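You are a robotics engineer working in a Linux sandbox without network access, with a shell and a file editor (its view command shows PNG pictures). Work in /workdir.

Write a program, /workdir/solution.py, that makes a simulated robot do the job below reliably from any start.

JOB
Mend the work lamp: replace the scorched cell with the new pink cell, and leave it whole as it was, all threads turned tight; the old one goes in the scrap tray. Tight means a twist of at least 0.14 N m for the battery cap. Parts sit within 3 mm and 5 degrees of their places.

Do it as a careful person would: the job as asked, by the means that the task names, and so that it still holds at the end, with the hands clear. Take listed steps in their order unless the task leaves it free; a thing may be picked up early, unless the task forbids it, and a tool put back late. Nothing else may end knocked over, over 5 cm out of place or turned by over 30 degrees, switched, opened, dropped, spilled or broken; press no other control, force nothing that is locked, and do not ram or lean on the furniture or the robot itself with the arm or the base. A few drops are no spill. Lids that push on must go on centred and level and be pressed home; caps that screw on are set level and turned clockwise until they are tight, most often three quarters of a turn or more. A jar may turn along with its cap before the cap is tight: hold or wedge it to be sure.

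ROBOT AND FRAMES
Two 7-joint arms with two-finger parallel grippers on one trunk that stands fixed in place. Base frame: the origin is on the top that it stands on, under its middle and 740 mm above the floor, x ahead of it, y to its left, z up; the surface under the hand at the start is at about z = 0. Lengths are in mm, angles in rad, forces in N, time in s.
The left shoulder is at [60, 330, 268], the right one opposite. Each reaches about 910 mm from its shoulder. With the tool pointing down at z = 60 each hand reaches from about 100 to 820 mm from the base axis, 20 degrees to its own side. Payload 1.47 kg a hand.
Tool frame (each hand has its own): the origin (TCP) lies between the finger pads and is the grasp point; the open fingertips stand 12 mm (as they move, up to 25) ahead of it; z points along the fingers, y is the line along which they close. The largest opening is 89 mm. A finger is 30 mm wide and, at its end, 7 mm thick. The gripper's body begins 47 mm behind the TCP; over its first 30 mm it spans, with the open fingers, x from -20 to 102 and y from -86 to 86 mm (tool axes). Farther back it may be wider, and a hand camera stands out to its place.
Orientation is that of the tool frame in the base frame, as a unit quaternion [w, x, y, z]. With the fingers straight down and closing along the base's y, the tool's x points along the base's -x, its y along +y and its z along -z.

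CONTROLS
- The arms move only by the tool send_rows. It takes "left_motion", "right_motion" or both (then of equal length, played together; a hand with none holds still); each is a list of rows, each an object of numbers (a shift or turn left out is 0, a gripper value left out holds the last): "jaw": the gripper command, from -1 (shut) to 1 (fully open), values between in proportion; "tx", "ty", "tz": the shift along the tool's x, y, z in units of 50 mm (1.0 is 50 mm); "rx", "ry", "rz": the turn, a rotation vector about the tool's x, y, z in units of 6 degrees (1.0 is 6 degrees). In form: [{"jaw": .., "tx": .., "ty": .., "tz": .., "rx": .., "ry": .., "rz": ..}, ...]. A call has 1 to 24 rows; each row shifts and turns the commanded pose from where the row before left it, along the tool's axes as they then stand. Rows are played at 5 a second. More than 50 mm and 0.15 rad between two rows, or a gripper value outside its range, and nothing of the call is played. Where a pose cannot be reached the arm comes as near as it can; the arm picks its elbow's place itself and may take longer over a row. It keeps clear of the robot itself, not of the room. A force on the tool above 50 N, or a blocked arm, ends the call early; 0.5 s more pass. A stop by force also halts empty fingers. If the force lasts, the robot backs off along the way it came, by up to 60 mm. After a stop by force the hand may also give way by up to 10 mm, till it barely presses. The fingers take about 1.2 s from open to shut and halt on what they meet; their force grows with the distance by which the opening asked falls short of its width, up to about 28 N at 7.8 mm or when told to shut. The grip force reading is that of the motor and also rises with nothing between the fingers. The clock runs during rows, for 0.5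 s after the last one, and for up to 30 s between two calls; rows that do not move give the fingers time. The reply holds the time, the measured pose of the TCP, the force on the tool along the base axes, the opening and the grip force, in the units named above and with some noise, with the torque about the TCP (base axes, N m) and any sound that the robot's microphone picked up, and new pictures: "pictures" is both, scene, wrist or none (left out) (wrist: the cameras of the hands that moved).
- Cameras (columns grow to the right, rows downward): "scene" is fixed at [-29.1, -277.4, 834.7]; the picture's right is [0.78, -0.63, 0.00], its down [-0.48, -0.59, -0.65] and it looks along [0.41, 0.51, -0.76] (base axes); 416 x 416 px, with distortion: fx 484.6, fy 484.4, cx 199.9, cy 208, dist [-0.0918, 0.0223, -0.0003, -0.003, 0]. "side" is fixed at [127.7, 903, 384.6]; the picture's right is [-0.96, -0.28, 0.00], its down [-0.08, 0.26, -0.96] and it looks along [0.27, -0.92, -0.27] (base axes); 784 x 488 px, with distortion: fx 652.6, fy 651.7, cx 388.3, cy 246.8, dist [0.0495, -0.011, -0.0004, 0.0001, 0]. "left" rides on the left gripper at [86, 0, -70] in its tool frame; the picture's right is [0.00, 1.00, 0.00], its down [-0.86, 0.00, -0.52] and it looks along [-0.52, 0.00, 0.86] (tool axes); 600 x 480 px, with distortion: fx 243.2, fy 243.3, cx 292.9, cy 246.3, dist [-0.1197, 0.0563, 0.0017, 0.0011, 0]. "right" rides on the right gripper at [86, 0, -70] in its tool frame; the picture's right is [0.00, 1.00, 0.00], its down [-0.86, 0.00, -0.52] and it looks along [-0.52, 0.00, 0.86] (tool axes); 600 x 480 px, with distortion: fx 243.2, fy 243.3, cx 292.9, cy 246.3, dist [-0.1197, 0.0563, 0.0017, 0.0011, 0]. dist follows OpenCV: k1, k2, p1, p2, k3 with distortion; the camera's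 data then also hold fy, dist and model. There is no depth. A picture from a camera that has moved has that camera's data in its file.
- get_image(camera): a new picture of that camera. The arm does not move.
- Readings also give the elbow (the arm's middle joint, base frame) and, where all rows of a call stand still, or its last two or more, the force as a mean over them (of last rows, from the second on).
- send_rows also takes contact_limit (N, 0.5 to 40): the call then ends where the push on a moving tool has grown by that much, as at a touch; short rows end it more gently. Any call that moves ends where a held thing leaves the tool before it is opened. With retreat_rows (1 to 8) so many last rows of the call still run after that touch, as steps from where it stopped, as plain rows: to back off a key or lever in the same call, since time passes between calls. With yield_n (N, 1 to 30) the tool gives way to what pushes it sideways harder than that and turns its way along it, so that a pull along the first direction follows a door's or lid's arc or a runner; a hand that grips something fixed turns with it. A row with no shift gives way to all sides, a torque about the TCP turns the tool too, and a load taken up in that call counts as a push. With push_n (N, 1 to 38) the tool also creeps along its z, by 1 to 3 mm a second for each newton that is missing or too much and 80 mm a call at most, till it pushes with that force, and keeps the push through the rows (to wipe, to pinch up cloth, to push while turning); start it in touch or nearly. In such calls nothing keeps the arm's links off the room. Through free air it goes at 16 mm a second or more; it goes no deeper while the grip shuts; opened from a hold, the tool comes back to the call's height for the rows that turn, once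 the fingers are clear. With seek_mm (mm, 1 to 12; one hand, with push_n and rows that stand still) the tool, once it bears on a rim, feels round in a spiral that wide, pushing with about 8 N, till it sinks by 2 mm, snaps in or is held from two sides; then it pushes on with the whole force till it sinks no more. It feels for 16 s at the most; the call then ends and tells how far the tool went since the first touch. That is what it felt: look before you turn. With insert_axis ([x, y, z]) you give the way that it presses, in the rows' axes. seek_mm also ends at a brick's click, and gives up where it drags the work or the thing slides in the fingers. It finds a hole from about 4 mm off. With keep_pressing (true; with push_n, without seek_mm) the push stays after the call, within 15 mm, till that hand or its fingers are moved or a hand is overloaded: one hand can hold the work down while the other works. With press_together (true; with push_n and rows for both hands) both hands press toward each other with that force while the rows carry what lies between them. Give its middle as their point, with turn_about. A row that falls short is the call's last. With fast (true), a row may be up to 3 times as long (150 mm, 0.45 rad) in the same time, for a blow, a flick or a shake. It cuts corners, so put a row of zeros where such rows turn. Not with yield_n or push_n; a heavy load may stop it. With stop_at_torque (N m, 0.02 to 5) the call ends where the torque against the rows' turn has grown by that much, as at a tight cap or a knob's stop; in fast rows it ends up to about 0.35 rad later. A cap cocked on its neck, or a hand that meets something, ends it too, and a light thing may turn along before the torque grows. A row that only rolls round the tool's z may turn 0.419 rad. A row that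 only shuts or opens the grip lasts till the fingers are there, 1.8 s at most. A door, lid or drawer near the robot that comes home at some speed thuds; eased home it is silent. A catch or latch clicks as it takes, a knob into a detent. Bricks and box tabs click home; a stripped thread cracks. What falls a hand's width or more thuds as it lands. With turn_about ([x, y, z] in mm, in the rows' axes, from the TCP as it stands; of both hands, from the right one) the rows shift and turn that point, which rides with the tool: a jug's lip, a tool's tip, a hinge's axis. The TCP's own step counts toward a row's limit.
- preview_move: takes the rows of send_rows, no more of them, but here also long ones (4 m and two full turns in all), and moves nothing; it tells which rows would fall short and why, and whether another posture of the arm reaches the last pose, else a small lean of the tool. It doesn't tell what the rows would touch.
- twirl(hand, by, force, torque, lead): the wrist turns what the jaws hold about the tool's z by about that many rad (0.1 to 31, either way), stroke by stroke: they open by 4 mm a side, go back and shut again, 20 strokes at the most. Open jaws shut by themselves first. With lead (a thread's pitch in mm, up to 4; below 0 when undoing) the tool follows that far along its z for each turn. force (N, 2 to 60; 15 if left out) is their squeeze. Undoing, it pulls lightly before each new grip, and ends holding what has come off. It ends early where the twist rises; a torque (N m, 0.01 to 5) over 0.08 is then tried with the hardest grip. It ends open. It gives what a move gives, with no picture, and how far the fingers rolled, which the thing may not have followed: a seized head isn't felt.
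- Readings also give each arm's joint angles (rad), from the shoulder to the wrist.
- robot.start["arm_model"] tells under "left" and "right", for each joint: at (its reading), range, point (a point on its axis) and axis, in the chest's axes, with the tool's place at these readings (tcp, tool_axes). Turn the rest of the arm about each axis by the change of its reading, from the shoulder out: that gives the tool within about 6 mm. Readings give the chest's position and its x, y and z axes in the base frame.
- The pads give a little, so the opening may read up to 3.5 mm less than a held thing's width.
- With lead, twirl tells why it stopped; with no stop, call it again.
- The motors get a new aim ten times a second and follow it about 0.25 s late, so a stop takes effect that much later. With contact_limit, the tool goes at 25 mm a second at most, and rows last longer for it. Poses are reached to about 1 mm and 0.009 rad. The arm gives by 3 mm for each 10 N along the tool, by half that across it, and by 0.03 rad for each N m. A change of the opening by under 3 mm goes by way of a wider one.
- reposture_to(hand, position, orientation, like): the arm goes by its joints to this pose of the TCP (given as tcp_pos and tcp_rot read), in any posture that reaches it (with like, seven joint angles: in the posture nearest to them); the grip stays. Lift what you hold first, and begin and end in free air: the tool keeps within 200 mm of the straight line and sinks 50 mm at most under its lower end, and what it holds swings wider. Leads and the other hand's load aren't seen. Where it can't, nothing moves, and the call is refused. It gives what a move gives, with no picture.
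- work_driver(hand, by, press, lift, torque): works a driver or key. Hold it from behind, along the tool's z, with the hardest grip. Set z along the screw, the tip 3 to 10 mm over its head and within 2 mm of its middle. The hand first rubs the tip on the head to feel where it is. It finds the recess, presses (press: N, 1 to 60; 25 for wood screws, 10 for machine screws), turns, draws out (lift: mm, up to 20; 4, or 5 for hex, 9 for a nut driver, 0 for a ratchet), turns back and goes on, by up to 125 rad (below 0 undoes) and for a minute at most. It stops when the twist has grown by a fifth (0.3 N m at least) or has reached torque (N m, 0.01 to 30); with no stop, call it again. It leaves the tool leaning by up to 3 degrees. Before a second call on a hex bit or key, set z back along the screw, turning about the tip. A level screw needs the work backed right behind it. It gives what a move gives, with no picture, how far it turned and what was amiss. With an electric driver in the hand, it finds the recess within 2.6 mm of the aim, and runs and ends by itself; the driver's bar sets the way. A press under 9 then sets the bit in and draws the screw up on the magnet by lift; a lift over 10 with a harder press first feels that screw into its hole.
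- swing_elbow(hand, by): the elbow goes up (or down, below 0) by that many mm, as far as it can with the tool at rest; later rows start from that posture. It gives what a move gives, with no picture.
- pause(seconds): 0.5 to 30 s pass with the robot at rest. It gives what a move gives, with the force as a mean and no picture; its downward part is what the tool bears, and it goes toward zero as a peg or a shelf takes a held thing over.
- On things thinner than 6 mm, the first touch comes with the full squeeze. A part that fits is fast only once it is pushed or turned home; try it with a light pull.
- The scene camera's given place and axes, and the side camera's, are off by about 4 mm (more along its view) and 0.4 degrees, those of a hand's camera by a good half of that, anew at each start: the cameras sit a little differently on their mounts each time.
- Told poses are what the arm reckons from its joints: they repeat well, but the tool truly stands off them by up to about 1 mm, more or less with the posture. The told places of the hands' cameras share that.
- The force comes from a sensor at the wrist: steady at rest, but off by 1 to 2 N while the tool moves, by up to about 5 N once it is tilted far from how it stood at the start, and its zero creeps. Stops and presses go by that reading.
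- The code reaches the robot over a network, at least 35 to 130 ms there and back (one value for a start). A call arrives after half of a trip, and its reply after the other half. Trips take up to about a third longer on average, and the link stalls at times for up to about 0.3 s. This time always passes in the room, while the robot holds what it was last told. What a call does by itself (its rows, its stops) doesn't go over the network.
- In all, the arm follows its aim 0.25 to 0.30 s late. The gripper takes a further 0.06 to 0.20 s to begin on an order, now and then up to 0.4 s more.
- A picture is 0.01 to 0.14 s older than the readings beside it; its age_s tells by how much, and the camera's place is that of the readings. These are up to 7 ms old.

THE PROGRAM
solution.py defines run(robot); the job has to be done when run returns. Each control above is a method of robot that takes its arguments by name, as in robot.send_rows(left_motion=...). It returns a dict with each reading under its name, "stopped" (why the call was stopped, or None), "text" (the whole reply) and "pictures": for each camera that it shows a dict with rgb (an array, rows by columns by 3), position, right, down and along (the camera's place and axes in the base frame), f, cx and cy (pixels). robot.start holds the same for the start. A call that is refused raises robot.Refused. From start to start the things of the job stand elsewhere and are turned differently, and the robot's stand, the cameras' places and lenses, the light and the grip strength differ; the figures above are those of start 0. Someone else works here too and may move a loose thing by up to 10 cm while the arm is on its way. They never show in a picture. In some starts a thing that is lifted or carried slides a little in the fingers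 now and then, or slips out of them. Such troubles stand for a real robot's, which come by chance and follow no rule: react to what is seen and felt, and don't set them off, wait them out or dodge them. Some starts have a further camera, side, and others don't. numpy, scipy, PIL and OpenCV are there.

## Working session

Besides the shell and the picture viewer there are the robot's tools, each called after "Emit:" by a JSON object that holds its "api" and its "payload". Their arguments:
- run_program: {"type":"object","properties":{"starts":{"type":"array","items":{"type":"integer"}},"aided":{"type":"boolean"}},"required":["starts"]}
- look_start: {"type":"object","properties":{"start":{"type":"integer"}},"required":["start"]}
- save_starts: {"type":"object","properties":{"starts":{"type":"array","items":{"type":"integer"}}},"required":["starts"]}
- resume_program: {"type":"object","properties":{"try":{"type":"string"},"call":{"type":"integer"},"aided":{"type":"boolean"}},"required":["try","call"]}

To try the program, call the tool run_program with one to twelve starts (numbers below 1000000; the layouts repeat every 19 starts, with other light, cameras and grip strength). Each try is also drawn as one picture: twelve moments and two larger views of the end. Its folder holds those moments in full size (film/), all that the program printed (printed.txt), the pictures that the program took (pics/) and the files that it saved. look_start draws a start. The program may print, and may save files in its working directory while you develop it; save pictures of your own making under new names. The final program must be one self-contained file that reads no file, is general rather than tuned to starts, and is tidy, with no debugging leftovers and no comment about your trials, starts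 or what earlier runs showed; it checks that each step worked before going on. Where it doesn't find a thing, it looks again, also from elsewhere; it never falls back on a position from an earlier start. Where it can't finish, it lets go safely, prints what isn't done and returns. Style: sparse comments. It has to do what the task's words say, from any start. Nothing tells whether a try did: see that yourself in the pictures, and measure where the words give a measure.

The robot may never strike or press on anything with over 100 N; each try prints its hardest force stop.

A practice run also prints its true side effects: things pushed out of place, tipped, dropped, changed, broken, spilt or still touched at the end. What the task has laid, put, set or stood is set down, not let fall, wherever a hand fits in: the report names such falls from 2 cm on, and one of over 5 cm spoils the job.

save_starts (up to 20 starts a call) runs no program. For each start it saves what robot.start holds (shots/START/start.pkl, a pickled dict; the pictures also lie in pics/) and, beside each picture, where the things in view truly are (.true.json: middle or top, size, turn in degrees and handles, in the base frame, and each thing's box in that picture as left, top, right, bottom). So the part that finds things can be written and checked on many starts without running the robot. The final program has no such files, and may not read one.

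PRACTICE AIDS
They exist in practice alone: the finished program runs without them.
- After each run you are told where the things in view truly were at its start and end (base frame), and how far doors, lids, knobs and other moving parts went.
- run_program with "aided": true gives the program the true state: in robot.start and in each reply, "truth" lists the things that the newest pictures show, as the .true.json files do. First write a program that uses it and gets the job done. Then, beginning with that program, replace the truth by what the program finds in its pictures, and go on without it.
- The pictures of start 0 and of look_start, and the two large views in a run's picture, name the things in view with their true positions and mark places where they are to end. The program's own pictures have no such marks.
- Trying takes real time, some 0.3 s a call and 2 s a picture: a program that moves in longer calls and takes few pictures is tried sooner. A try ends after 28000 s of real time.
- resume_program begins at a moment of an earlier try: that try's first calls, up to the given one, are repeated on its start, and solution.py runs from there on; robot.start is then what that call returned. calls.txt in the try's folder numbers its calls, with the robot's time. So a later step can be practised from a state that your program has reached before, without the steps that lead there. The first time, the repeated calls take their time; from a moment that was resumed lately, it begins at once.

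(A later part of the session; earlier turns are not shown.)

View /workdir/v/m.jpg

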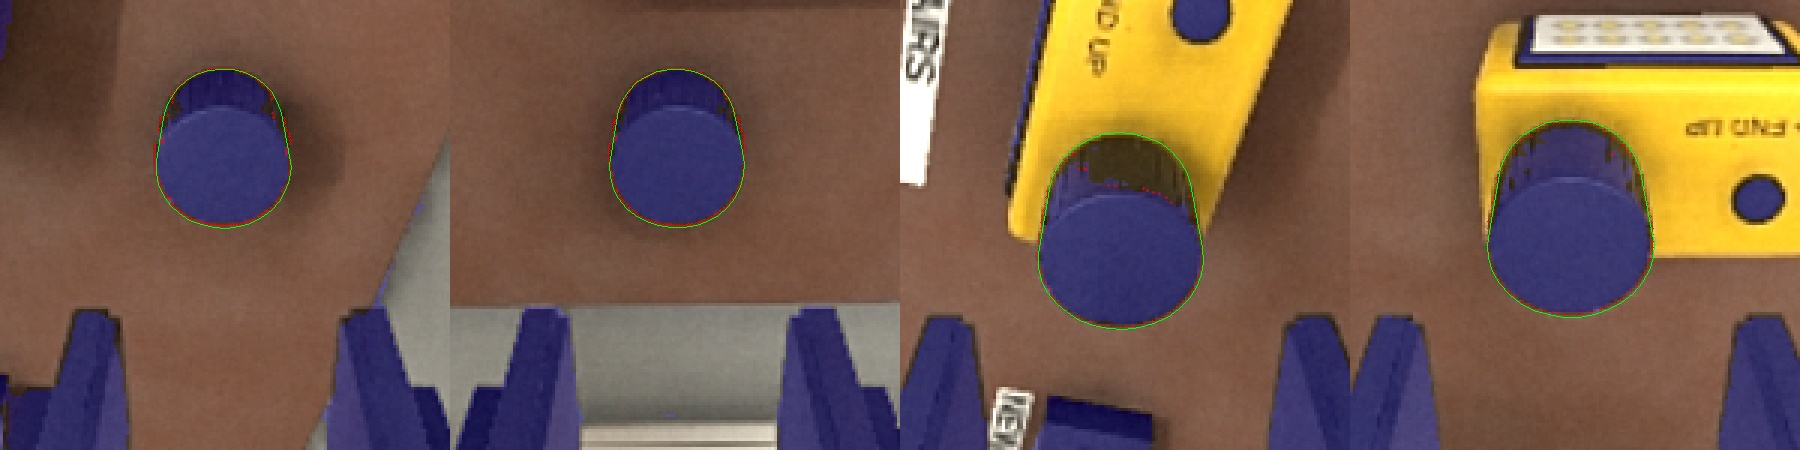

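```bash
cd /workdir && cat build.sh && wc -l src/* dev/wrap.py && cat src/a_vision.py
```

```text
#!/bin/bash
cd /workdir
if [ "$1" = final ]; then cat src/*.py > solution.py; else cat src/*.py dev/wrap.py $@ > solution.py; fi
python -c "import ast;ast.parse(open('solution.py').read())"; wc -l solution.py
  559 src/a_vision.py
  170 src/b_hand.py
  495 src/c_job.py
   58 dev/wrap.py
 1282 total
"""Replaces the work lamp's scorched cell. Lengths are in mm, angles in rad, forces in N."""
from dataclasses import dataclass

import cv2
import numpy as np
from scipy import ndimage
from scipy.optimize import least_squares
from scipy.spatial.transform import Rotation

DEG = np.pi / 180
UP = np.array([0.0, 0.0, 1.0])

BOARD_COLOUR = np.array([80.0, 57.0, 46.0])
BOARD_Z, HOLDER_HEIGHT = 10.0, 17.0
TRAY_HALF, TRAY_HEIGHT, TRAY_FLOOR = (60.0, 50.0), 30.0, 4.0
# Heights above the lamp's foot.
BORE_FLOOR, NECK_TOP, CAP_SEAT, CAP_LOOSE = 8.0, 60.0, 54.3, 59.0
NECK_OFFSET = 22.0
THREAD_TURNS, THREAD_PITCH = 3.0, 1.5
TIGHT_TORQUE = 0.24
# Pressing the cap down this hard keeps the lamp from turning along.
HOLD_DOWN = 11.0


# ---------------------------------------------------------------- geometry

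def turn(rotvec):
    return cv2.Rodrigues(np.asarray(rotvec, float))[0]


def unit(v):
    return np.asarray(v, float) / max(np.linalg.norm(v), 1e-9)


def heading(angle):
    return np.array([np.cos(angle), np.sin(angle), 0.0])


def bearing(v):
    return float(np.arctan2(v[1], v[0]))


def wrap(angle):
    return (angle + np.pi) % (2 * np.pi) - np.pi


def at(point, z):
    return np.array([point[0], point[1], z], float)


def apart(a, b):
    return float(np.hypot(a[0] - b[0], a[1] - b[1]))


def axes_along(axis):
    x = unit(np.cross(axis, np.eye(3)[np.argmin(np.abs(axis))]))
    return np.c_[x, np.cross(axis, x), axis]


def corners(xs, ys, zs):
    return np.array([(x, y, z) for x in xs for y in ys for z in zs], float)


def prism(half_x, half_y, radius, levels, steps=8):
    """Points round an upright box with rounded corners, at the given heights."""
    a = (np.arange(4 * steps) + 0.5) * np.pi / (2 * steps)
    x = np.sign(np.cos(a)) * (half_x - radius) + radius * np.cos(a)
    y = np.sign(np.sin(a)) * (half_y - radius) + radius * np.sin(a)
    return np.vstack([np.c_[x, y, np.full(len(a), z)] for z in levels])


LAMP_BODY = np.vstack([prism(45.1 - inset, 26.1 - inset, 6.3 - inset, (rise, 53.9 - rise), 3)
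                       for inset, rise in ((0, 4.3), (1.35, 1.35), (4.3, 0))])
LAMP_BUTTON = prism(6.7, 6.7, 6.7, (53.9, 55.8)) + [-25.8, 6.2, 0]


class Kind:
    def __init__(self, name, colour, radius, length, grip_depth):
        self.name, self.colour, self.radius, self.length, self.grip_depth = name, colour, radius, length, grip_depth
        self.points = prism(radius, radius, radius, (-length / 2, length / 2))


CAP = Kind("battery cap", "black", 17.5, 29.0, 20.0)
NEW_CELL = Kind("pink cell", "pink", 10.5, 69.5, 14.0)
OLD_CELL = Kind("scorched cell", "scorched", 10.5, 69.5, 14.0)


@dataclass
class Part:
    """A cylinder; its axis points to a cell's plus end or the cap's closed end."""
    kind: Kind
    centre: np.ndarray
    axis: np.ndarray

    @property
    def points(self):
        return self.centre + self.kind.points @ axes_along(self.axis).T

    @property
    def foot(self):
        return self.centre - self.axis * self.kind.length / 2

    @property
    def low(self):
        return float(self.points[:, 2].min())

    @property
    def high(self):
        return float(self.points[:, 2].max())

    @property
    def stands(self):
        return abs(self.axis[2]) > np.cos(25 * DEG)

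    def carried(self, pos, axes):
        return Part(self.kind, pos + axes @ self.centre, axes @ self.axis)

    def relative_to(self, pos, axes):
        return Part(self.kind, axes.T @ (self.centre - pos), axes.T @ self.axis)


@dataclass
class Box:
    """The lamp or the tray: the middle of its foot and the bearing of its long side."""
    foot: np.ndarray
    yaw: float

    def place(self, points):
        return self.foot + np.asarray(points, float) @ turn(UP * self.yaw).T


class Lamp(Box):
    def neck(self, height):
        return self.place([NECK_OFFSET, 0, height])


# ---------------------------------------------------------------- pictures

def balance(rgb):
    """Channel gains that bring the brown board to its reference colour."""
    soft = cv2.GaussianBlur(np.asarray(rgb, np.float32), (0, 0), 1.5)
    r, g, b = np.moveaxis(soft / (soft.sum(axis=2, keepdims=True) + 1), 2, 0)
    brown = (r - g > 0.07) & (r - g < 0.24) & (g - b > -0.02) & (g - b < 0.14) & (soft[..., 0] > 40)
    if brown.sum() < 2000:
        return np.ones(3, np.float32)
    return (BOARD_COLOUR / np.median(soft[brown], axis=0)).astype(np.float32)


def morph(mask, operation, size):
    kernel = cv2.getStructuringElement(cv2.MORPH_ELLIPSE, (size, size))
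    return cv2.morphologyEx(mask.astype(np.uint8), operation, kernel).astype(bool)


def colours(rgb):
    """For each colour, a mask and a score that is high inside things of that colour."""
    r, g, b = np.moveaxis(cv2.GaussianBlur(rgb, (0, 0), 0.9), 2, 0)
    total = r + g + b + 1
    masks = {
        "yellow": (g - b > 0.18 * total) & (g > 40) & (r > g),
        "pink": (r + b - 2 * g > 0.15 * total) & (r + b - 2 * g > 26) & (r > b),
        "black": ((total < 165) & (g > 0.82 * r) & (np.maximum(g, b) < r + 10)) | (total < 70),
        "board": (r - g > 0.07 * total) & (r - g < 0.2 * total) & (g > b) & (g - b < 0.13 * total) & (r > 36),
        "grey": (total > 120) & (abs(r - g) + abs(g - b) < 0.09 * total),
        "white": total > 420,
    }
    tinted = (r - b > 0.14 * total) & ~morph(masks["yellow"] & (g > 75), cv2.MORPH_DILATE, 7)
    masks["amber"] = tinted & (g - b > 0.46 * (r - b)) & (r > g) & (g < 85)
    masks["warm"] = (r - b > 0.08 * total) & (r < 105)
    on_grey = masks["warm"] & (cv2.blur(masks["grey"].astype(np.float32), (71, 71)) > 0.58)
    burnt = morph(masks["amber"] | tinted & masks["warm"] & (b < 0.42 * r) | on_grey, cv2.MORPH_OPEN, 2)
    masks["scorched"] = morph(morph(burnt, cv2.MORPH_CLOSE, 7), cv2.MORPH_OPEN, 7)
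    r, g, b = np.moveaxis(rgb, 2, 0)
    scores = {"yellow": (r + g) / 2 - b, "pink": r + b - 2 * g, "black": -r,
              "scorched": masks["scorched"].astype(np.float32)}
    return masks, scores


class View:
    """A picture with its camera; mount corrects the camera's told pose (shift, then turn)."""

    def __init__(self, picture, gains, mount=np.zeros(6)):
        self.rgb = np.asarray(picture["rgb"], np.float32) * gains
        self.masks, self.scores = colours(self.rgb)
        self.hidden = np.zeros(self.rgb.shape[:2], bool)
        self.told_pos = np.array(picture["position"], float)
        self.told_axes = np.array([picture["right"], picture["down"], picture["along"]], float).T
        f = picture["f"]
        self.lens = np.array([[f, 0, picture["cx"]], [0, picture.get("fy", f), picture["cy"]], [0, 0, 1]], float)
        self.dist = np.array(picture.get("dist", np.zeros(5)), float)
        self.set_mount(mount)

    def set_mount(self, mount):
        self.pos = self.told_pos + self.told_axes @ mount[:3]
        self.axes = self.told_axes @ turn(mount[3:])

    def project(self, points):
        q = (np.atleast_2d(points) - self.pos) @ self.axes
        x, y = np.clip(q[:, :2] / np.maximum(q[:, 2:], 1.0), -4, 4).T
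        k1, k2, p1, p2, k3 = self.dist
        r2 = x * x + y * y
        radial = 1 + r2 * (k1 + r2 * (k2 + r2 * k3))
        u = x * radial + 2 * p1 * x * y + p2 * (r2 + 2 * x * x)
        v = y * radial + p1 * (r2 + 2 * y * y) + 2 * p2 * x * y
        return np.c_[u, v] * np.diag(self.lens)[:2] + self.lens[:2, 2]

    def on_level(self, pixels, z):
        flat = cv2.undistortPoints(np.array(pixels, float).reshape(-1, 1, 2), self.lens, self.dist)[:, 0]
        rays = np.c_[flat, np.ones(len(flat))] @ self.axes.T
        return self.pos + rays * ((z - self.pos[2]) / np.minimum(rays[:, 2:], -0.05))

    def outline(self, points):
        pixels = self.project(points)
        return pixels[cv2.convexHull(pixels.astype(np.float32), returnPoints=False)[:, 0]]

    def silhouette(self, points):
        polygon = np.round(self.outline(points) * 8).astype(np.int32)
        return cv2.fillConvexPoly(np.zeros(self.hidden.shape, np.uint8), polygon, 1, shift=3).astype(bool)

    def mask(self, colour):
        return self.masks[colour] & ~self.hidden

    def edges(self, blob, colour):
        """Sub-pixel points on the convex stretches of a blob's outline."""
        contours = cv2.findContours(blob.astype(np.uint8), cv2.RETR_EXTERNAL, cv2.CHAIN_APPROX_NONE)[0]
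        contour = max(contours, key=len)
        hull = cv2.convexHull(contour)
        points = contour[::1 + len(contour) // 160, 0].astype(float)
        keep = np.all((points > 3) & (points < np.array(blob.shape[::-1]) - 4), axis=1)
        keep &= outside_by(hull[:, 0].astype(float), points) > -2.5
        keep &= sample(morph(self.hidden, cv2.MORPH_DILATE, 3).astype(np.float32), points) < 0.5
        points = points[keep]
        soft = cv2.GaussianBlur(cv2.fillConvexPoly(np.zeros(blob.shape, np.float32), hull, 1), (0, 0), 2)
        normals = np.stack([sample(soft, points - d) - sample(soft, points + d) for d in np.eye(2)], axis=1)
        normals = (normals / (np.linalg.norm(normals, axis=1, keepdims=True) + 1e-9))[:, None]
        steps = np.arange(-3, 3.6, 0.25)
        line = points[:, None] + steps[:, None] * normals
        score = cv2.GaussianBlur(self.scores[colour], (0, 0), 0.6)
        fall = sample(score, line - 0.6 * normals) - sample(score, line + 0.6 * normals)
        weight = np.maximum(fall - 0.6 * fall.max(axis=1, keepdims=True), 0) + 1e-9
        return points + normals[:, 0] * (weight @ steps / weight.sum(axis=1))[:, None]


def sample(image, pixels):
    return ndimage.map_coordinates(image, [pixels[..., 1], pixels[..., 0]], order=1, mode="nearest")


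def outside_by(polygon, pixels):
    side = np.roll(polygon, -1, axis=0) - polygon
    normal = np.c_[side[:, 1], -side[:, 0]] / (np.linalg.norm(side, axis=1, keepdims=True) + 1e-12)
    return (pixels @ normal.T - (polygon * normal).sum(axis=1)).max(axis=1)


def blobs(mask, least):
    count, labels, stats, _ = cv2.connectedComponentsWithStats(mask.astype(np.uint8))
    area = stats[:, cv2.CC_STAT_AREA]
    return [labels == i for i in sorted(range(1, count), key=lambda i: -area[i])[:16] if area[i] >= least]


def pixels_of(blob):
    return np.argwhere(blob)[:, ::-1].astype(float)


def share(mask, region):
    return float((mask & region).sum() / max(region.sum(), 1))


def solve(residuals, start, scale, spread=0.6):
    return least_squares(residuals, start, x_scale=scale, loss="cauchy", f_scale=spread, ftol=1e-4, max_nfev=30)


# ---------------------------------------------------------------- finding the lamp

def lamp_residuals(lamp, view, body, button):
    return np.r_[outside_by(view.outline(lamp.place(LAMP_BODY)), body),
                 outside_by(view.outline(lamp.place(LAMP_BUTTON)), button)]


def fit_lamp(view, body, button, z):
    spot = view.on_level(button.mean(axis=0), z + LAMP_BUTTON[:, 2].mean())[0]

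    def residuals(p):
        return lamp_residuals(Lamp(at(p, z), p[2]), view, body, button)

    starts = [at(spot - turn(UP * yaw) @ LAMP_BUTTON.mean(axis=0), yaw) for yaw in np.arange(-180, 180, 10) * DEG]
    start = min(starts, key=lambda p: np.abs(residuals(p)).mean())
    fit = solve(residuals, solve(residuals, start, [1, 1, 0.03], 3).x, [1, 1, 0.03], 0.5)
    near = np.abs(fit.fun[:len(body)]) < max(1.8, 0.022 * np.ptp(body, axis=0).max())
    return float(near.mean()), Lamp(at(fit.x, z), wrap(fit.x[2]))


def find_lamp(view, z=BOARD_Z):
    """The lamp, and the edges of its yellow body and black button; None if it is not seen."""
    best, found = 0.65, None
    for blob in blobs(view.mask("yellow"), 500)[:6]:
        for hole in blobs(ndimage.binary_fill_holes(blob) & ~blob, 10)[:4]:
            size = 4 * view.on_level(pixels_of(hole), z + 55)[:, :2].std(axis=0)
            if size.min() < 5.5 or size.max() > 17:
                continue
            body, button = view.edges(blob, "yellow"), view.edges(hole, "black")
            if len(body) < 30 or len(button) < 8:
                continue
            match, lamp = fit_lamp(view, body, button, z)
            if match > best:
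                best, found = match, (lamp, body, button)
    return found


def calibrate(lamp, sightings):
    """The lamp's pose and the hand camera's mount error that best explain several views."""
    def posed(p):
        return Lamp(at(p, lamp.foot[2]), wrap(p[2]))

    def residuals(p):
        for view, _, _ in sightings:
            view.set_mount(p[3:])
        return np.concatenate([p[3:6] / 3, p[6:] / 0.005] + [lamp_residuals(posed(p), *seen) for seen in sightings])

    scale = [1, 1, 0.02, 1, 1, 1, 0.005, 0.005, 0.005]
    rough = solve(residuals, np.r_[lamp.foot[:2], lamp.yaw, np.zeros(6)], scale, 3).x
    best = solve(residuals, rough, scale, 0.4).x
    residuals(best)
    misfit = max(np.median(np.abs(lamp_residuals(posed(best), *seen))) for seen in sightings)
    return posed(best), best[3:], misfit


# ---------------------------------------------------------------- finding the cells and the cap

def agreement(view, part):
    """How well (0 to 1) the part's colour fills its silhouette and stops at its outline."""
    shape = view.silhouette(part.points)
    inner = morph(shape, cv2.MORPH_ERODE, 3) & ~view.hidden
    band = morph(shape, cv2.MORPH_DILATE, 11) & ~morph(shape, cv2.MORPH_DILATE, 5) & ~view.hidden
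    if inner.sum() < max(40, 0.4 * cv2.contourArea(view.outline(part.points).astype(np.float32))):
        return 0.0
    if part.kind is not NEW_CELL and (share(view.masks["amber"], inner) > 0.12) != (part.kind is OLD_CELL):
        return 0.0
    mask = view.mask(part.kind.colour)
    return share(mask, inner) ** 2 * (1 - share(mask, band))


def fit_part(part, sightings, lean=True):
    """The pose near the given one whose outline best runs through the edges seen."""
    frame = axes_along(part.axis)[:, :2]

    def posed(p):
        return Part(part.kind, p[:3], unit(part.axis + frame @ p[3:]) if lean else part.axis)

    def residuals(p):
        points = posed(p).points
        return np.concatenate([outside_by(view.outline(points), edges) for view, edges in sightings])

    count = 5 if lean else 3
    start, scale = np.r_[part.centre, 0, 0][:count], [1, 1, 1, 0.03, 0.03][:count]
    fit = solve(residuals, solve(residuals, start, scale, 4).x, scale)
    return fit.cost, posed(fit.x)


def fit_resting(view, kind, edges, pixel, yaw):
    """From one view, a part that stands (yaw None) or lies at about the board's height."""
    z = BOARD_Z - 2 + (kind.length / 2 if yaw is None else kind.radius)

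    def posed(p):
        return Part(kind, at(p, z), UP if yaw is None else heading(p[2]))

    def residuals(p):
        return outside_by(view.outline(posed(p).points), edges)

    return posed(solve(residuals, at(view.on_level(pixel, z)[0], yaw or 0.0), [1, 1, 0.03], 1.5).x)


def spot_parts(view, kind, plan):
    """Likely places of a part in one picture, the best first."""
    found = []
    for blob in blobs(view.mask(kind.colour), 80):
        pixels, edges = pixels_of(blob), view.edges(blob, kind.colour)
        flat = view.on_level(pixels, BOARD_Z + kind.radius)[:, :2]
        spread, directions = np.linalg.eigh(np.cov(flat.T))
        if len(edges) < 12 or spread[0] < (0.35 * kind.radius) ** 2 or spread[1] > 60 ** 2:
            continue
        if not plan.is_open(flat.mean(axis=0)):
            continue
        thickest = np.unravel_index(np.argmax(ndimage.distance_transform_edt(blob)), blob.shape)[::-1]
        ends = pixels[np.argsort(flat @ directions[:, 1])]
        third = len(ends) // 3
        seeds = (pixels.mean(axis=0), thickest, ends[:third].mean(axis=0), ends[-third:].mean(axis=0))
        best = (0.0, None)
        for seed in seeds:
            for yaw in (None, bearing(directions[:, 1])):
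                part = fit_resting(view, kind, edges, seed, yaw)
                best = max(best, (agreement(view, part), part), key=lambda pair: pair[0])
            if best[0] > 0.75:
                break
        if best[0] > 0.4:
            found.append(best)
    return [part for _, part in sorted(found, key=lambda pair: -pair[0])]


def edges_near(view, part):
    shape = view.silhouette(part.points)
    mask = view.mask(part.kind.colour) & morph(shape, cv2.MORPH_DILATE, 61 if part.kind is NEW_CELL else 21)
    blob = max(blobs(mask, 100), key=lambda b: share(b, shape), default=None)
    if blob is None or share(blob, shape) < 0.2:
        return None
    edges = view.edges(blob, part.kind.colour)
    return edges if len(edges) >= 15 else None


def face_colour(view, points):
    pixels = view.project(points)
    return np.array([sample(view.rgb[..., i], pixels) for i in range(3)]).T


def plus_end_vote(view, cell):
    """Above 0 where the red band lies at the end that the axis points to."""
    toward = view.pos - cell.centre
    side = unit(toward - cell.axis * (toward @ cell.axis)) * cell.kind.radius
    redness = []
    for sign in (1, -1):
        rgb = face_colour(view, cell.centre + side + sign * np.arange(20, 32)[:, None] * cell.axis)
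        redness.append(np.max((rgb[:, 0] - rgb[:, 1:].max(axis=1)) / (rgb.sum(axis=1) + 30)))
    return redness[0] - redness[1]


def closed_end_vote(view, cap):
    """Above 0 where the cap's plain, closed face lies at the end that the axis points to."""
    facing = unit(view.pos - cap.centre) @ cap.axis
    middle = cap.centre + np.sign(facing) * cap.axis * CAP.length / 2
    disc = np.vstack([prism(r, r, r, (0,), 4) for r in (4, 8, 12)]) @ axes_along(cap.axis).T
    dark, bright = np.percentile(face_colour(view, middle + disc).sum(axis=1), [15, 85])
    return facing ** 3 * (1 if dark > 0.6 * bright else -1)


def measure_part(views, guess):
    """A part's pose from close views; None unless they all agree with it."""
    sightings = [(view, edges_near(view, guess)) for view in views]
    sightings = [(view, edges) for view, edges in sightings if edges is not None]
    if len(sightings) < 2:
        return None
    kind = guess.kind
    upright_cost, part = fit_part(Part(kind, guess.centre, UP), sightings, lean=False)
    axes = [guess.axis] + [heading(yaw) for yaw in np.arange(0, 180, 45) * DEG]
    cost, leaning = min((fit_part(Part(kind, guess.centre, axis), sightings) for axis in axes), key=lambda f: f[0])
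    if abs(leaning.axis[2]) < np.cos(6 * DEG) and cost < 0.75 * upright_cost:
        part = leaning
    if sorted(agreement(view, part) for view, _ in sightings)[-2] < 0.55 or not -6 < part.low < 100:
        return None
    vote = closed_end_vote if kind is CAP else plus_end_vote
    if kind is not OLD_CELL and sum(vote(view, part) for view, _ in sightings) < 0:
        part.axis = -part.axis
    return part


def fit_held(view, held, pos, axes):
    """A held part in tool axes, from the hand's picture; flat pads leave it one plane to move in."""
    edges = edges_near(view, held.carried(pos, axes))
    if edges is None:
        return None

    def posed(p):
        return Part(held.kind, p[:3], turn([p[3], p[4], 0]) @ held.axis)

    def residuals(p):
        points = posed(p).carried(pos, axes).points
        return np.r_[outside_by(view.outline(points), edges), p[1], 100 * p[3]]

    scale = [1, 1, 1, 0.03, 0.03]
    part = posed(solve(residuals, solve(residuals, np.r_[held.centre, 0, 0], scale, 4).x, scale).x)
    return part if agreement(view, part.carried(pos, axes)) > 0.5 else None


def cell_in_bore(view, lamp):
    """Which cell's end stands out of the lamp's open neck; None if the yellow lamp shows there."""
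    top = lamp.neck(BORE_FLOOR + NEW_CELL.length)
    ring = view.silhouette(prism(10, 10, 10, (0,)) + top) & ~view.silhouette(prism(6, 6, 6, (0,)) + top)
    if share(view.masks["pink"], ring) > 0.6:
        return NEW_CELL
    return None if share(view.masks["yellow"], ring) > 0.3 else OLD_CELL


# ---------------------------------------------------------------- the bench from above

class Plan:
    """A top view of the bench on a grid: where the board is bare, and how high the rest stands."""
    CELL = 2.0
    ORIGIN = np.array([0.0, -700.0])
    GRID = np.stack(np.mgrid[0:400, 0:700], axis=-1) * CELL + ORIGIN

    def __init__(self):
        self.bare, self.table, self.dark, self.board = np.zeros((4,) + self.GRID.shape[:2], bool)
        self.ground = np.zeros(self.bare.shape, np.float32)

    def add(self, view):
        seen = self.lay(view, ~view.hidden, BOARD_Z) > 0.9
        flat = view.masks["grey"] & ~view.masks["white"] | morph(view.masks["pink"], cv2.MORPH_DILATE, 7)
        self.bare[seen] = self.lay(view, view.masks["board"], BOARD_Z)[seen] > 0.5
        self.table[seen] = self.lay(view, flat, 0)[seen] > 0.5
        self.dark[seen] = self.lay(view, view.masks["black"], BOARD_Z + HOLDER_HEIGHT / 2)[seen] > 0.5
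        patches = blobs(morph(self.bare, cv2.MORPH_OPEN, 5), 2000)
        if patches:
            self.board = self.footprint(self.GRID[np.any(patches, axis=0)])
        # Other things are taken for heaps that rise from their edges.
        level = morph(morph(self.table, cv2.MORPH_OPEN, 5) | self.board, cv2.MORPH_CLOSE, 9)
        clutter = ~ndimage.binary_propagation(self.board, mask=level)
        self.ground[:] = np.minimum(2 * self.CELL * ndimage.distance_transform_edt(clutter), 280)
        self.ground[self.board] = BOARD_Z
        self.ground[self.board & morph(self.dark, cv2.MORPH_OPEN, 5)] += HOLDER_HEIGHT

    def is_open(self, point):
        """Whether a point is on the board, or near it and not deep among other things."""
        cell = self.index(point)
        return self.ground[cell] < 50 and ndimage.distance_transform_edt(~self.board)[cell] * self.CELL < 220

    @classmethod
    def lay(cls, view, image, z):
        points = np.c_[cls.GRID.reshape(-1, 2), np.full(cls.GRID[..., 0].size, z)]
        pixels = view.project(points).reshape(cls.GRID.shape).astype(np.float32)
        return cv2.remap(image.astype(np.float32), pixels, None, cv2.INTER_LINEAR)

    @classmethod
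    def index(cls, points):
        cells = np.round((np.atleast_2d(points)[:, :2] - cls.ORIGIN) / cls.CELL).astype(np.int32)
        return tuple(np.clip(cells, 0, np.array(cls.GRID.shape[:2]) - 1).T)

    @classmethod
    def footprint(cls, points):
        hull = cv2.convexHull(np.array(cls.index(points)[::-1], np.int32).T.copy())
        return cv2.fillConvexPoly(np.zeros(cls.GRID.shape[:2], np.uint8), hull, 1).astype(bool)


def holds_old_cell(view, tray):
    inside = view.silhouette(tray.place(prism(*np.subtract(TRAY_HALF, 7), 8, (TRAY_HEIGHT,))))
    return share(morph(view.mask("warm") & inside, cv2.MORPH_OPEN, 7), inside) > 0.02


def find_tray(view):
    """The place where all four sides of the tray's bright rim show, round a grey floor."""
    light = np.log(cv2.GaussianBlur(view.rgb[..., 2], (0, 0), 0.7) + 15)
    images = (light, np.where(view.hidden, 0.6, view.masks["grey"]), ~view.hidden)
    layers = np.dstack([Plan.lay(view, image, BOARD_Z + TRAY_HEIGHT) for image in images])
    layers[..., 2] = morph(layers[..., 2] > 0.9, cv2.MORPH_ERODE, 9)
    long, short = (int(half / Plan.CELL) for half in TRAY_HALF)
    best, tray = 0.6, None
    for degrees in range(0, 180, 3):
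        warp = cv2.getRotationMatrix2D((350, 200), degrees, 1) + [[0, 0, 0], [0, 0, 150]]
        light, grey, seen = cv2.split(cv2.warpAffine(layers, warp, (700, 700)))
        sides = []
        for axis, half, run in ((0, long, (2 * short - 8, 1)), (1, short, (1, 2 * long - 8))):
            before, after = np.roll(light, 3, axis), np.roll(light, -3, axis)
            rim = np.clip((light - (before + after) / 2) / 0.2, 0, 1)
            rim = cv2.blur(cv2.dilate(rim, np.ones((3, 3))) * seen + 0.55 * (1 - seen), run)
            sides += [np.roll(rim, half, axis), np.roll(rim, -half, axis)]
        floor = np.minimum(cv2.blur(grey, (2 * short - 10, 2 * long - 10)) / 0.75, 1)
        score = cv2.blur(floor ** 2 * (np.mean(sides, axis=0) + np.min(sides, axis=0)) / 2, (2, 2))
        row, column = np.unravel_index(np.argmax(score), score.shape)
        if score[row, column] > best:
            back = cv2.invertAffineTransform(warp)[::-1]
            middle = back @ [column - 0.5, row - 0.5, 1] * Plan.CELL + Plan.ORIGIN
            best, tray = score[row, column], Box(at(middle, BOARD_Z), bearing(back[:, 1]))
    return tray
```

```bash
cd /workdir && cat src/b_hand.py
```

```text
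# ---------------------------------------------------------------- the hand

FINGER_TIP = 24.5
TRAVEL_Z, SURVEY_Z, SURVEY_REACH = 140.0, 320.0, 600.0
WRIST_RANGE, STROKE = 150 * DEG, 270 * DEG
ROW_KEYS = ("tx", "ty", "tz", "rx", "ry", "rz")


class Setback(Exception):
    """A step did not work, but may when it is begun again."""


@dataclass
class Pose:
    """A tool pose with the fingers closing level: the camera's side faces azimuth, raised by tilt."""
    pos: np.ndarray
    azimuth: float
    tilt: float = 0.0

    @property
    def axes(self):
        x = heading(self.azimuth)
        return np.c_[x, np.cross(x, UP), -UP] @ turn([0, self.tilt, 0])

    def shifted(self, by):
        return Pose(self.pos + by, self.azimuth, self.tilt)

    def at_height(self, z):
        return Pose(at(self.pos, z), self.azimuth, self.tilt)

    def toward(self, other, t):
        return Pose(self.pos + t * (other.pos - self.pos), self.azimuth + t * (other.azimuth - self.azimuth),
                    self.tilt + t * (other.tilt - self.tilt))

    def rows_to(self, other, step):
        angle = np.hypot(other.azimuth - self.azimuth, other.tilt - self.tilt)
        return max(np.linalg.norm(other.pos - self.pos) / step, angle / 0.125)


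def hand_points(opening):
    """Points on the fingers and, with some room to spare, on the gripper's body and camera."""
    def both(*ys):
        return [side * (opening / 2 + y) for y in ys for side in (1, -1)]

    return np.vstack([
        corners((-15, 0, 15), both(0, 7), (FINGER_TIP,)),
        corners((-15, 0, 15), both(0, 12), (5,)),
        corners((-17, 0, 17), both(8, 24), (-15,)),
        corners((-20, 0, 20), both(20, 35, 50), (-42,)),
        corners((-30, -10, 10, 30), range(-54, 55, 12), (-42,)),
        corners((-62, -45), (-22, 0, 22), (-74, -125)),
        corners(range(42, 115, 12), range(-30, 31, 12), (-55,)),
        corners((-48, 0, 48), (-55, -25, 0, 25, 55), (-110, -150, -190, -230))])


class Hand:
    def __init__(self, robot, side):
        self.robot, self.side = robot, side
        start = robot.start
        joint = np.array(start["arm_model"][side]["point"][0])
        self.shoulder = np.array(start["chest position"]) + joint @ np.array(start["chest axes"])
        self.read(start)
        self.aim = (self.pos, self.axes)
        self.tare()

    def read(self, reply):
        def reading(name):
            return np.array(reply[f"{self.side}_{name}"], float)

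        self.pos, self.width = reading("tcp_pos"), float(reading("gripper_width"))
        self.axes = Rotation.from_quat(np.roll(reading("tcp_rot"), -1)).as_matrix()
        self.load = np.r_[reading("contact_force"), reading("torque")]
        self.elbow, self.stopped = reading("elbow"), reply["stopped"]

    def tare(self):
        self.zero, self.push = self.load, 0.0

    @property
    def force(self):
        return (self.load - self.zero)[:3]

    @property
    def twist(self):
        """The torque against a clockwise turn."""
        return float((self.load - self.zero)[5])

    def outward(self, pos):
        """The azimuth in the middle of the wrist's range."""
        return bearing(pos - self.shoulder)

    def pose_at(self, pos, azimuth, tilt=0.0):
        middle = self.outward(pos)
        return Pose(np.array(pos, float), middle + wrap(azimuth - middle), tilt)

    def can_turn_to(self, pose):
        return abs(pose.azimuth - self.outward(pose.pos)) <= WRIST_RANGE

    @property
    def pose(self):
        """The commanded pose, which rows start from."""
        pos, axes = self.aim
        return self.pose_at(pos, bearing(axes[:, 1]) + np.pi / 2, float(np.arctan2(axes[2, 0], -axes[2, 2])))

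    def play(self, frames, **options):
        for first in range(0, len(frames), 24):
            start, rows = self.aim[0], []
            for frame in frames[first:first + 24]:
                (pos, axes), self.aim = self.aim, frame
                shift, spin = axes.T @ (frame[0] - pos), Rotation.from_matrix(axes.T @ frame[1]).as_rotvec()
                rows.append(dict(zip(ROW_KEYS, np.r_[shift / 50, spin / (6 * DEG)].tolist())))
            self.read(self.robot.send_rows(**{f"{self.side}_motion": rows}, **options))
            if self.stopped:
                way = unit(self.aim[0] - start)
                on_line = (start + way * ((self.pos - start) @ way), self.aim[1])
                self.aim = on_line if "row's line" in self.stopped else (self.pos, self.axes)
                break

    def pass_through(self, path, step=35.0):
        """Moves evenly through the poses, step mm a row at the most."""
        path = [self.pose] + path
        marks = np.cumsum([0] + [a.rows_to(b, step) + 1e-6 for a, b in zip(path, path[1:])])
        places = np.interp(np.linspace(0, marks[-1], int(marks[-1]) + 2)[1:], marks, np.arange(len(path)) - 1e-9)
        poses = [path[int(t)].toward(path[int(t) + 1], t % 1) for t in places]
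        self.play([(pose.pos, pose.axes) for pose in poses])
        if self.stopped or np.linalg.norm(self.pos - self.aim[0]) > 8:
            self.aim = (self.pos, self.axes)
            raise Setback(self.stopped or "a pose is out of reach")

    def shift(self, by, step=10.0, roll=0.0, **options):
        pos, axes = self.aim
        count = int(max(np.linalg.norm(by) / step, abs(roll) / 0.14)) + 1
        self.play([(pos + t * by, axes @ turn(UP * t * roll)) for t in np.arange(1, count + 1) / count], **options)

    def feel(self, by, limit=3.0):
        """Shifts the tool until it touches; tells whether it did."""
        self.shift(by, step=3.0, contact_limit=limit)
        return bool(self.stopped)

    def screw(self, angle, push, **options):
        """Turns the held cap along its thread while pressing it down with about that force."""
        out = heading(self.outward(self.pos))
        give = np.diag([0.15, 0.15, 0.33]) + 0.06 * (np.outer(out, UP) + np.outer(UP, out))
        change = (push - self.push) * UP + 0.35 * (self.push * UP - self.force)
        self.push = push
        self.shift(-give @ change - UP * THREAD_PITCH * angle / (2 * np.pi), roll=angle, **options)

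    def set_jaws(self, opening):
        row = {"jaw": float(np.clip(opening / 44.5 - 1, -1, 1))}
        self.read(self.robot.send_rows(**{f"{self.side}_motion": [row]}))

    def wait(self, seconds):
        self.read(self.robot.pause(seconds=seconds))

    def keep_elbow_up(self):
        if abs(np.cross(heading(self.outward(self.pos)), self.elbow - self.shoulder)[2]) > 45:
            self.read(self.robot.swing_elbow(hand=self.side, by=100))

    def covers(self, view):
        """The part of the hand camera's picture that the gripper fills."""
        covered = np.zeros(view.hidden.shape, bool)
        covered[int(view.project(self.pos + self.axes @ [0, 0, -22])[0, 1]):] = True
        for side in (1, -1):
            inner, tip, root, knuckle = side * (self.width / 2 + np.array([-1, 10, 20, 42]))
            finger = np.vstack([corners((-17, 17), (inner, tip), (FINGER_TIP,)),
                                corners((-19, 19), (inner, root), (-5, -30))])
            for solid in (finger, corners((-19, 19), (inner, knuckle), (-14, -35))):
                covered |= view.silhouette(self.pos + solid @ self.axes.T)
        return covered
```

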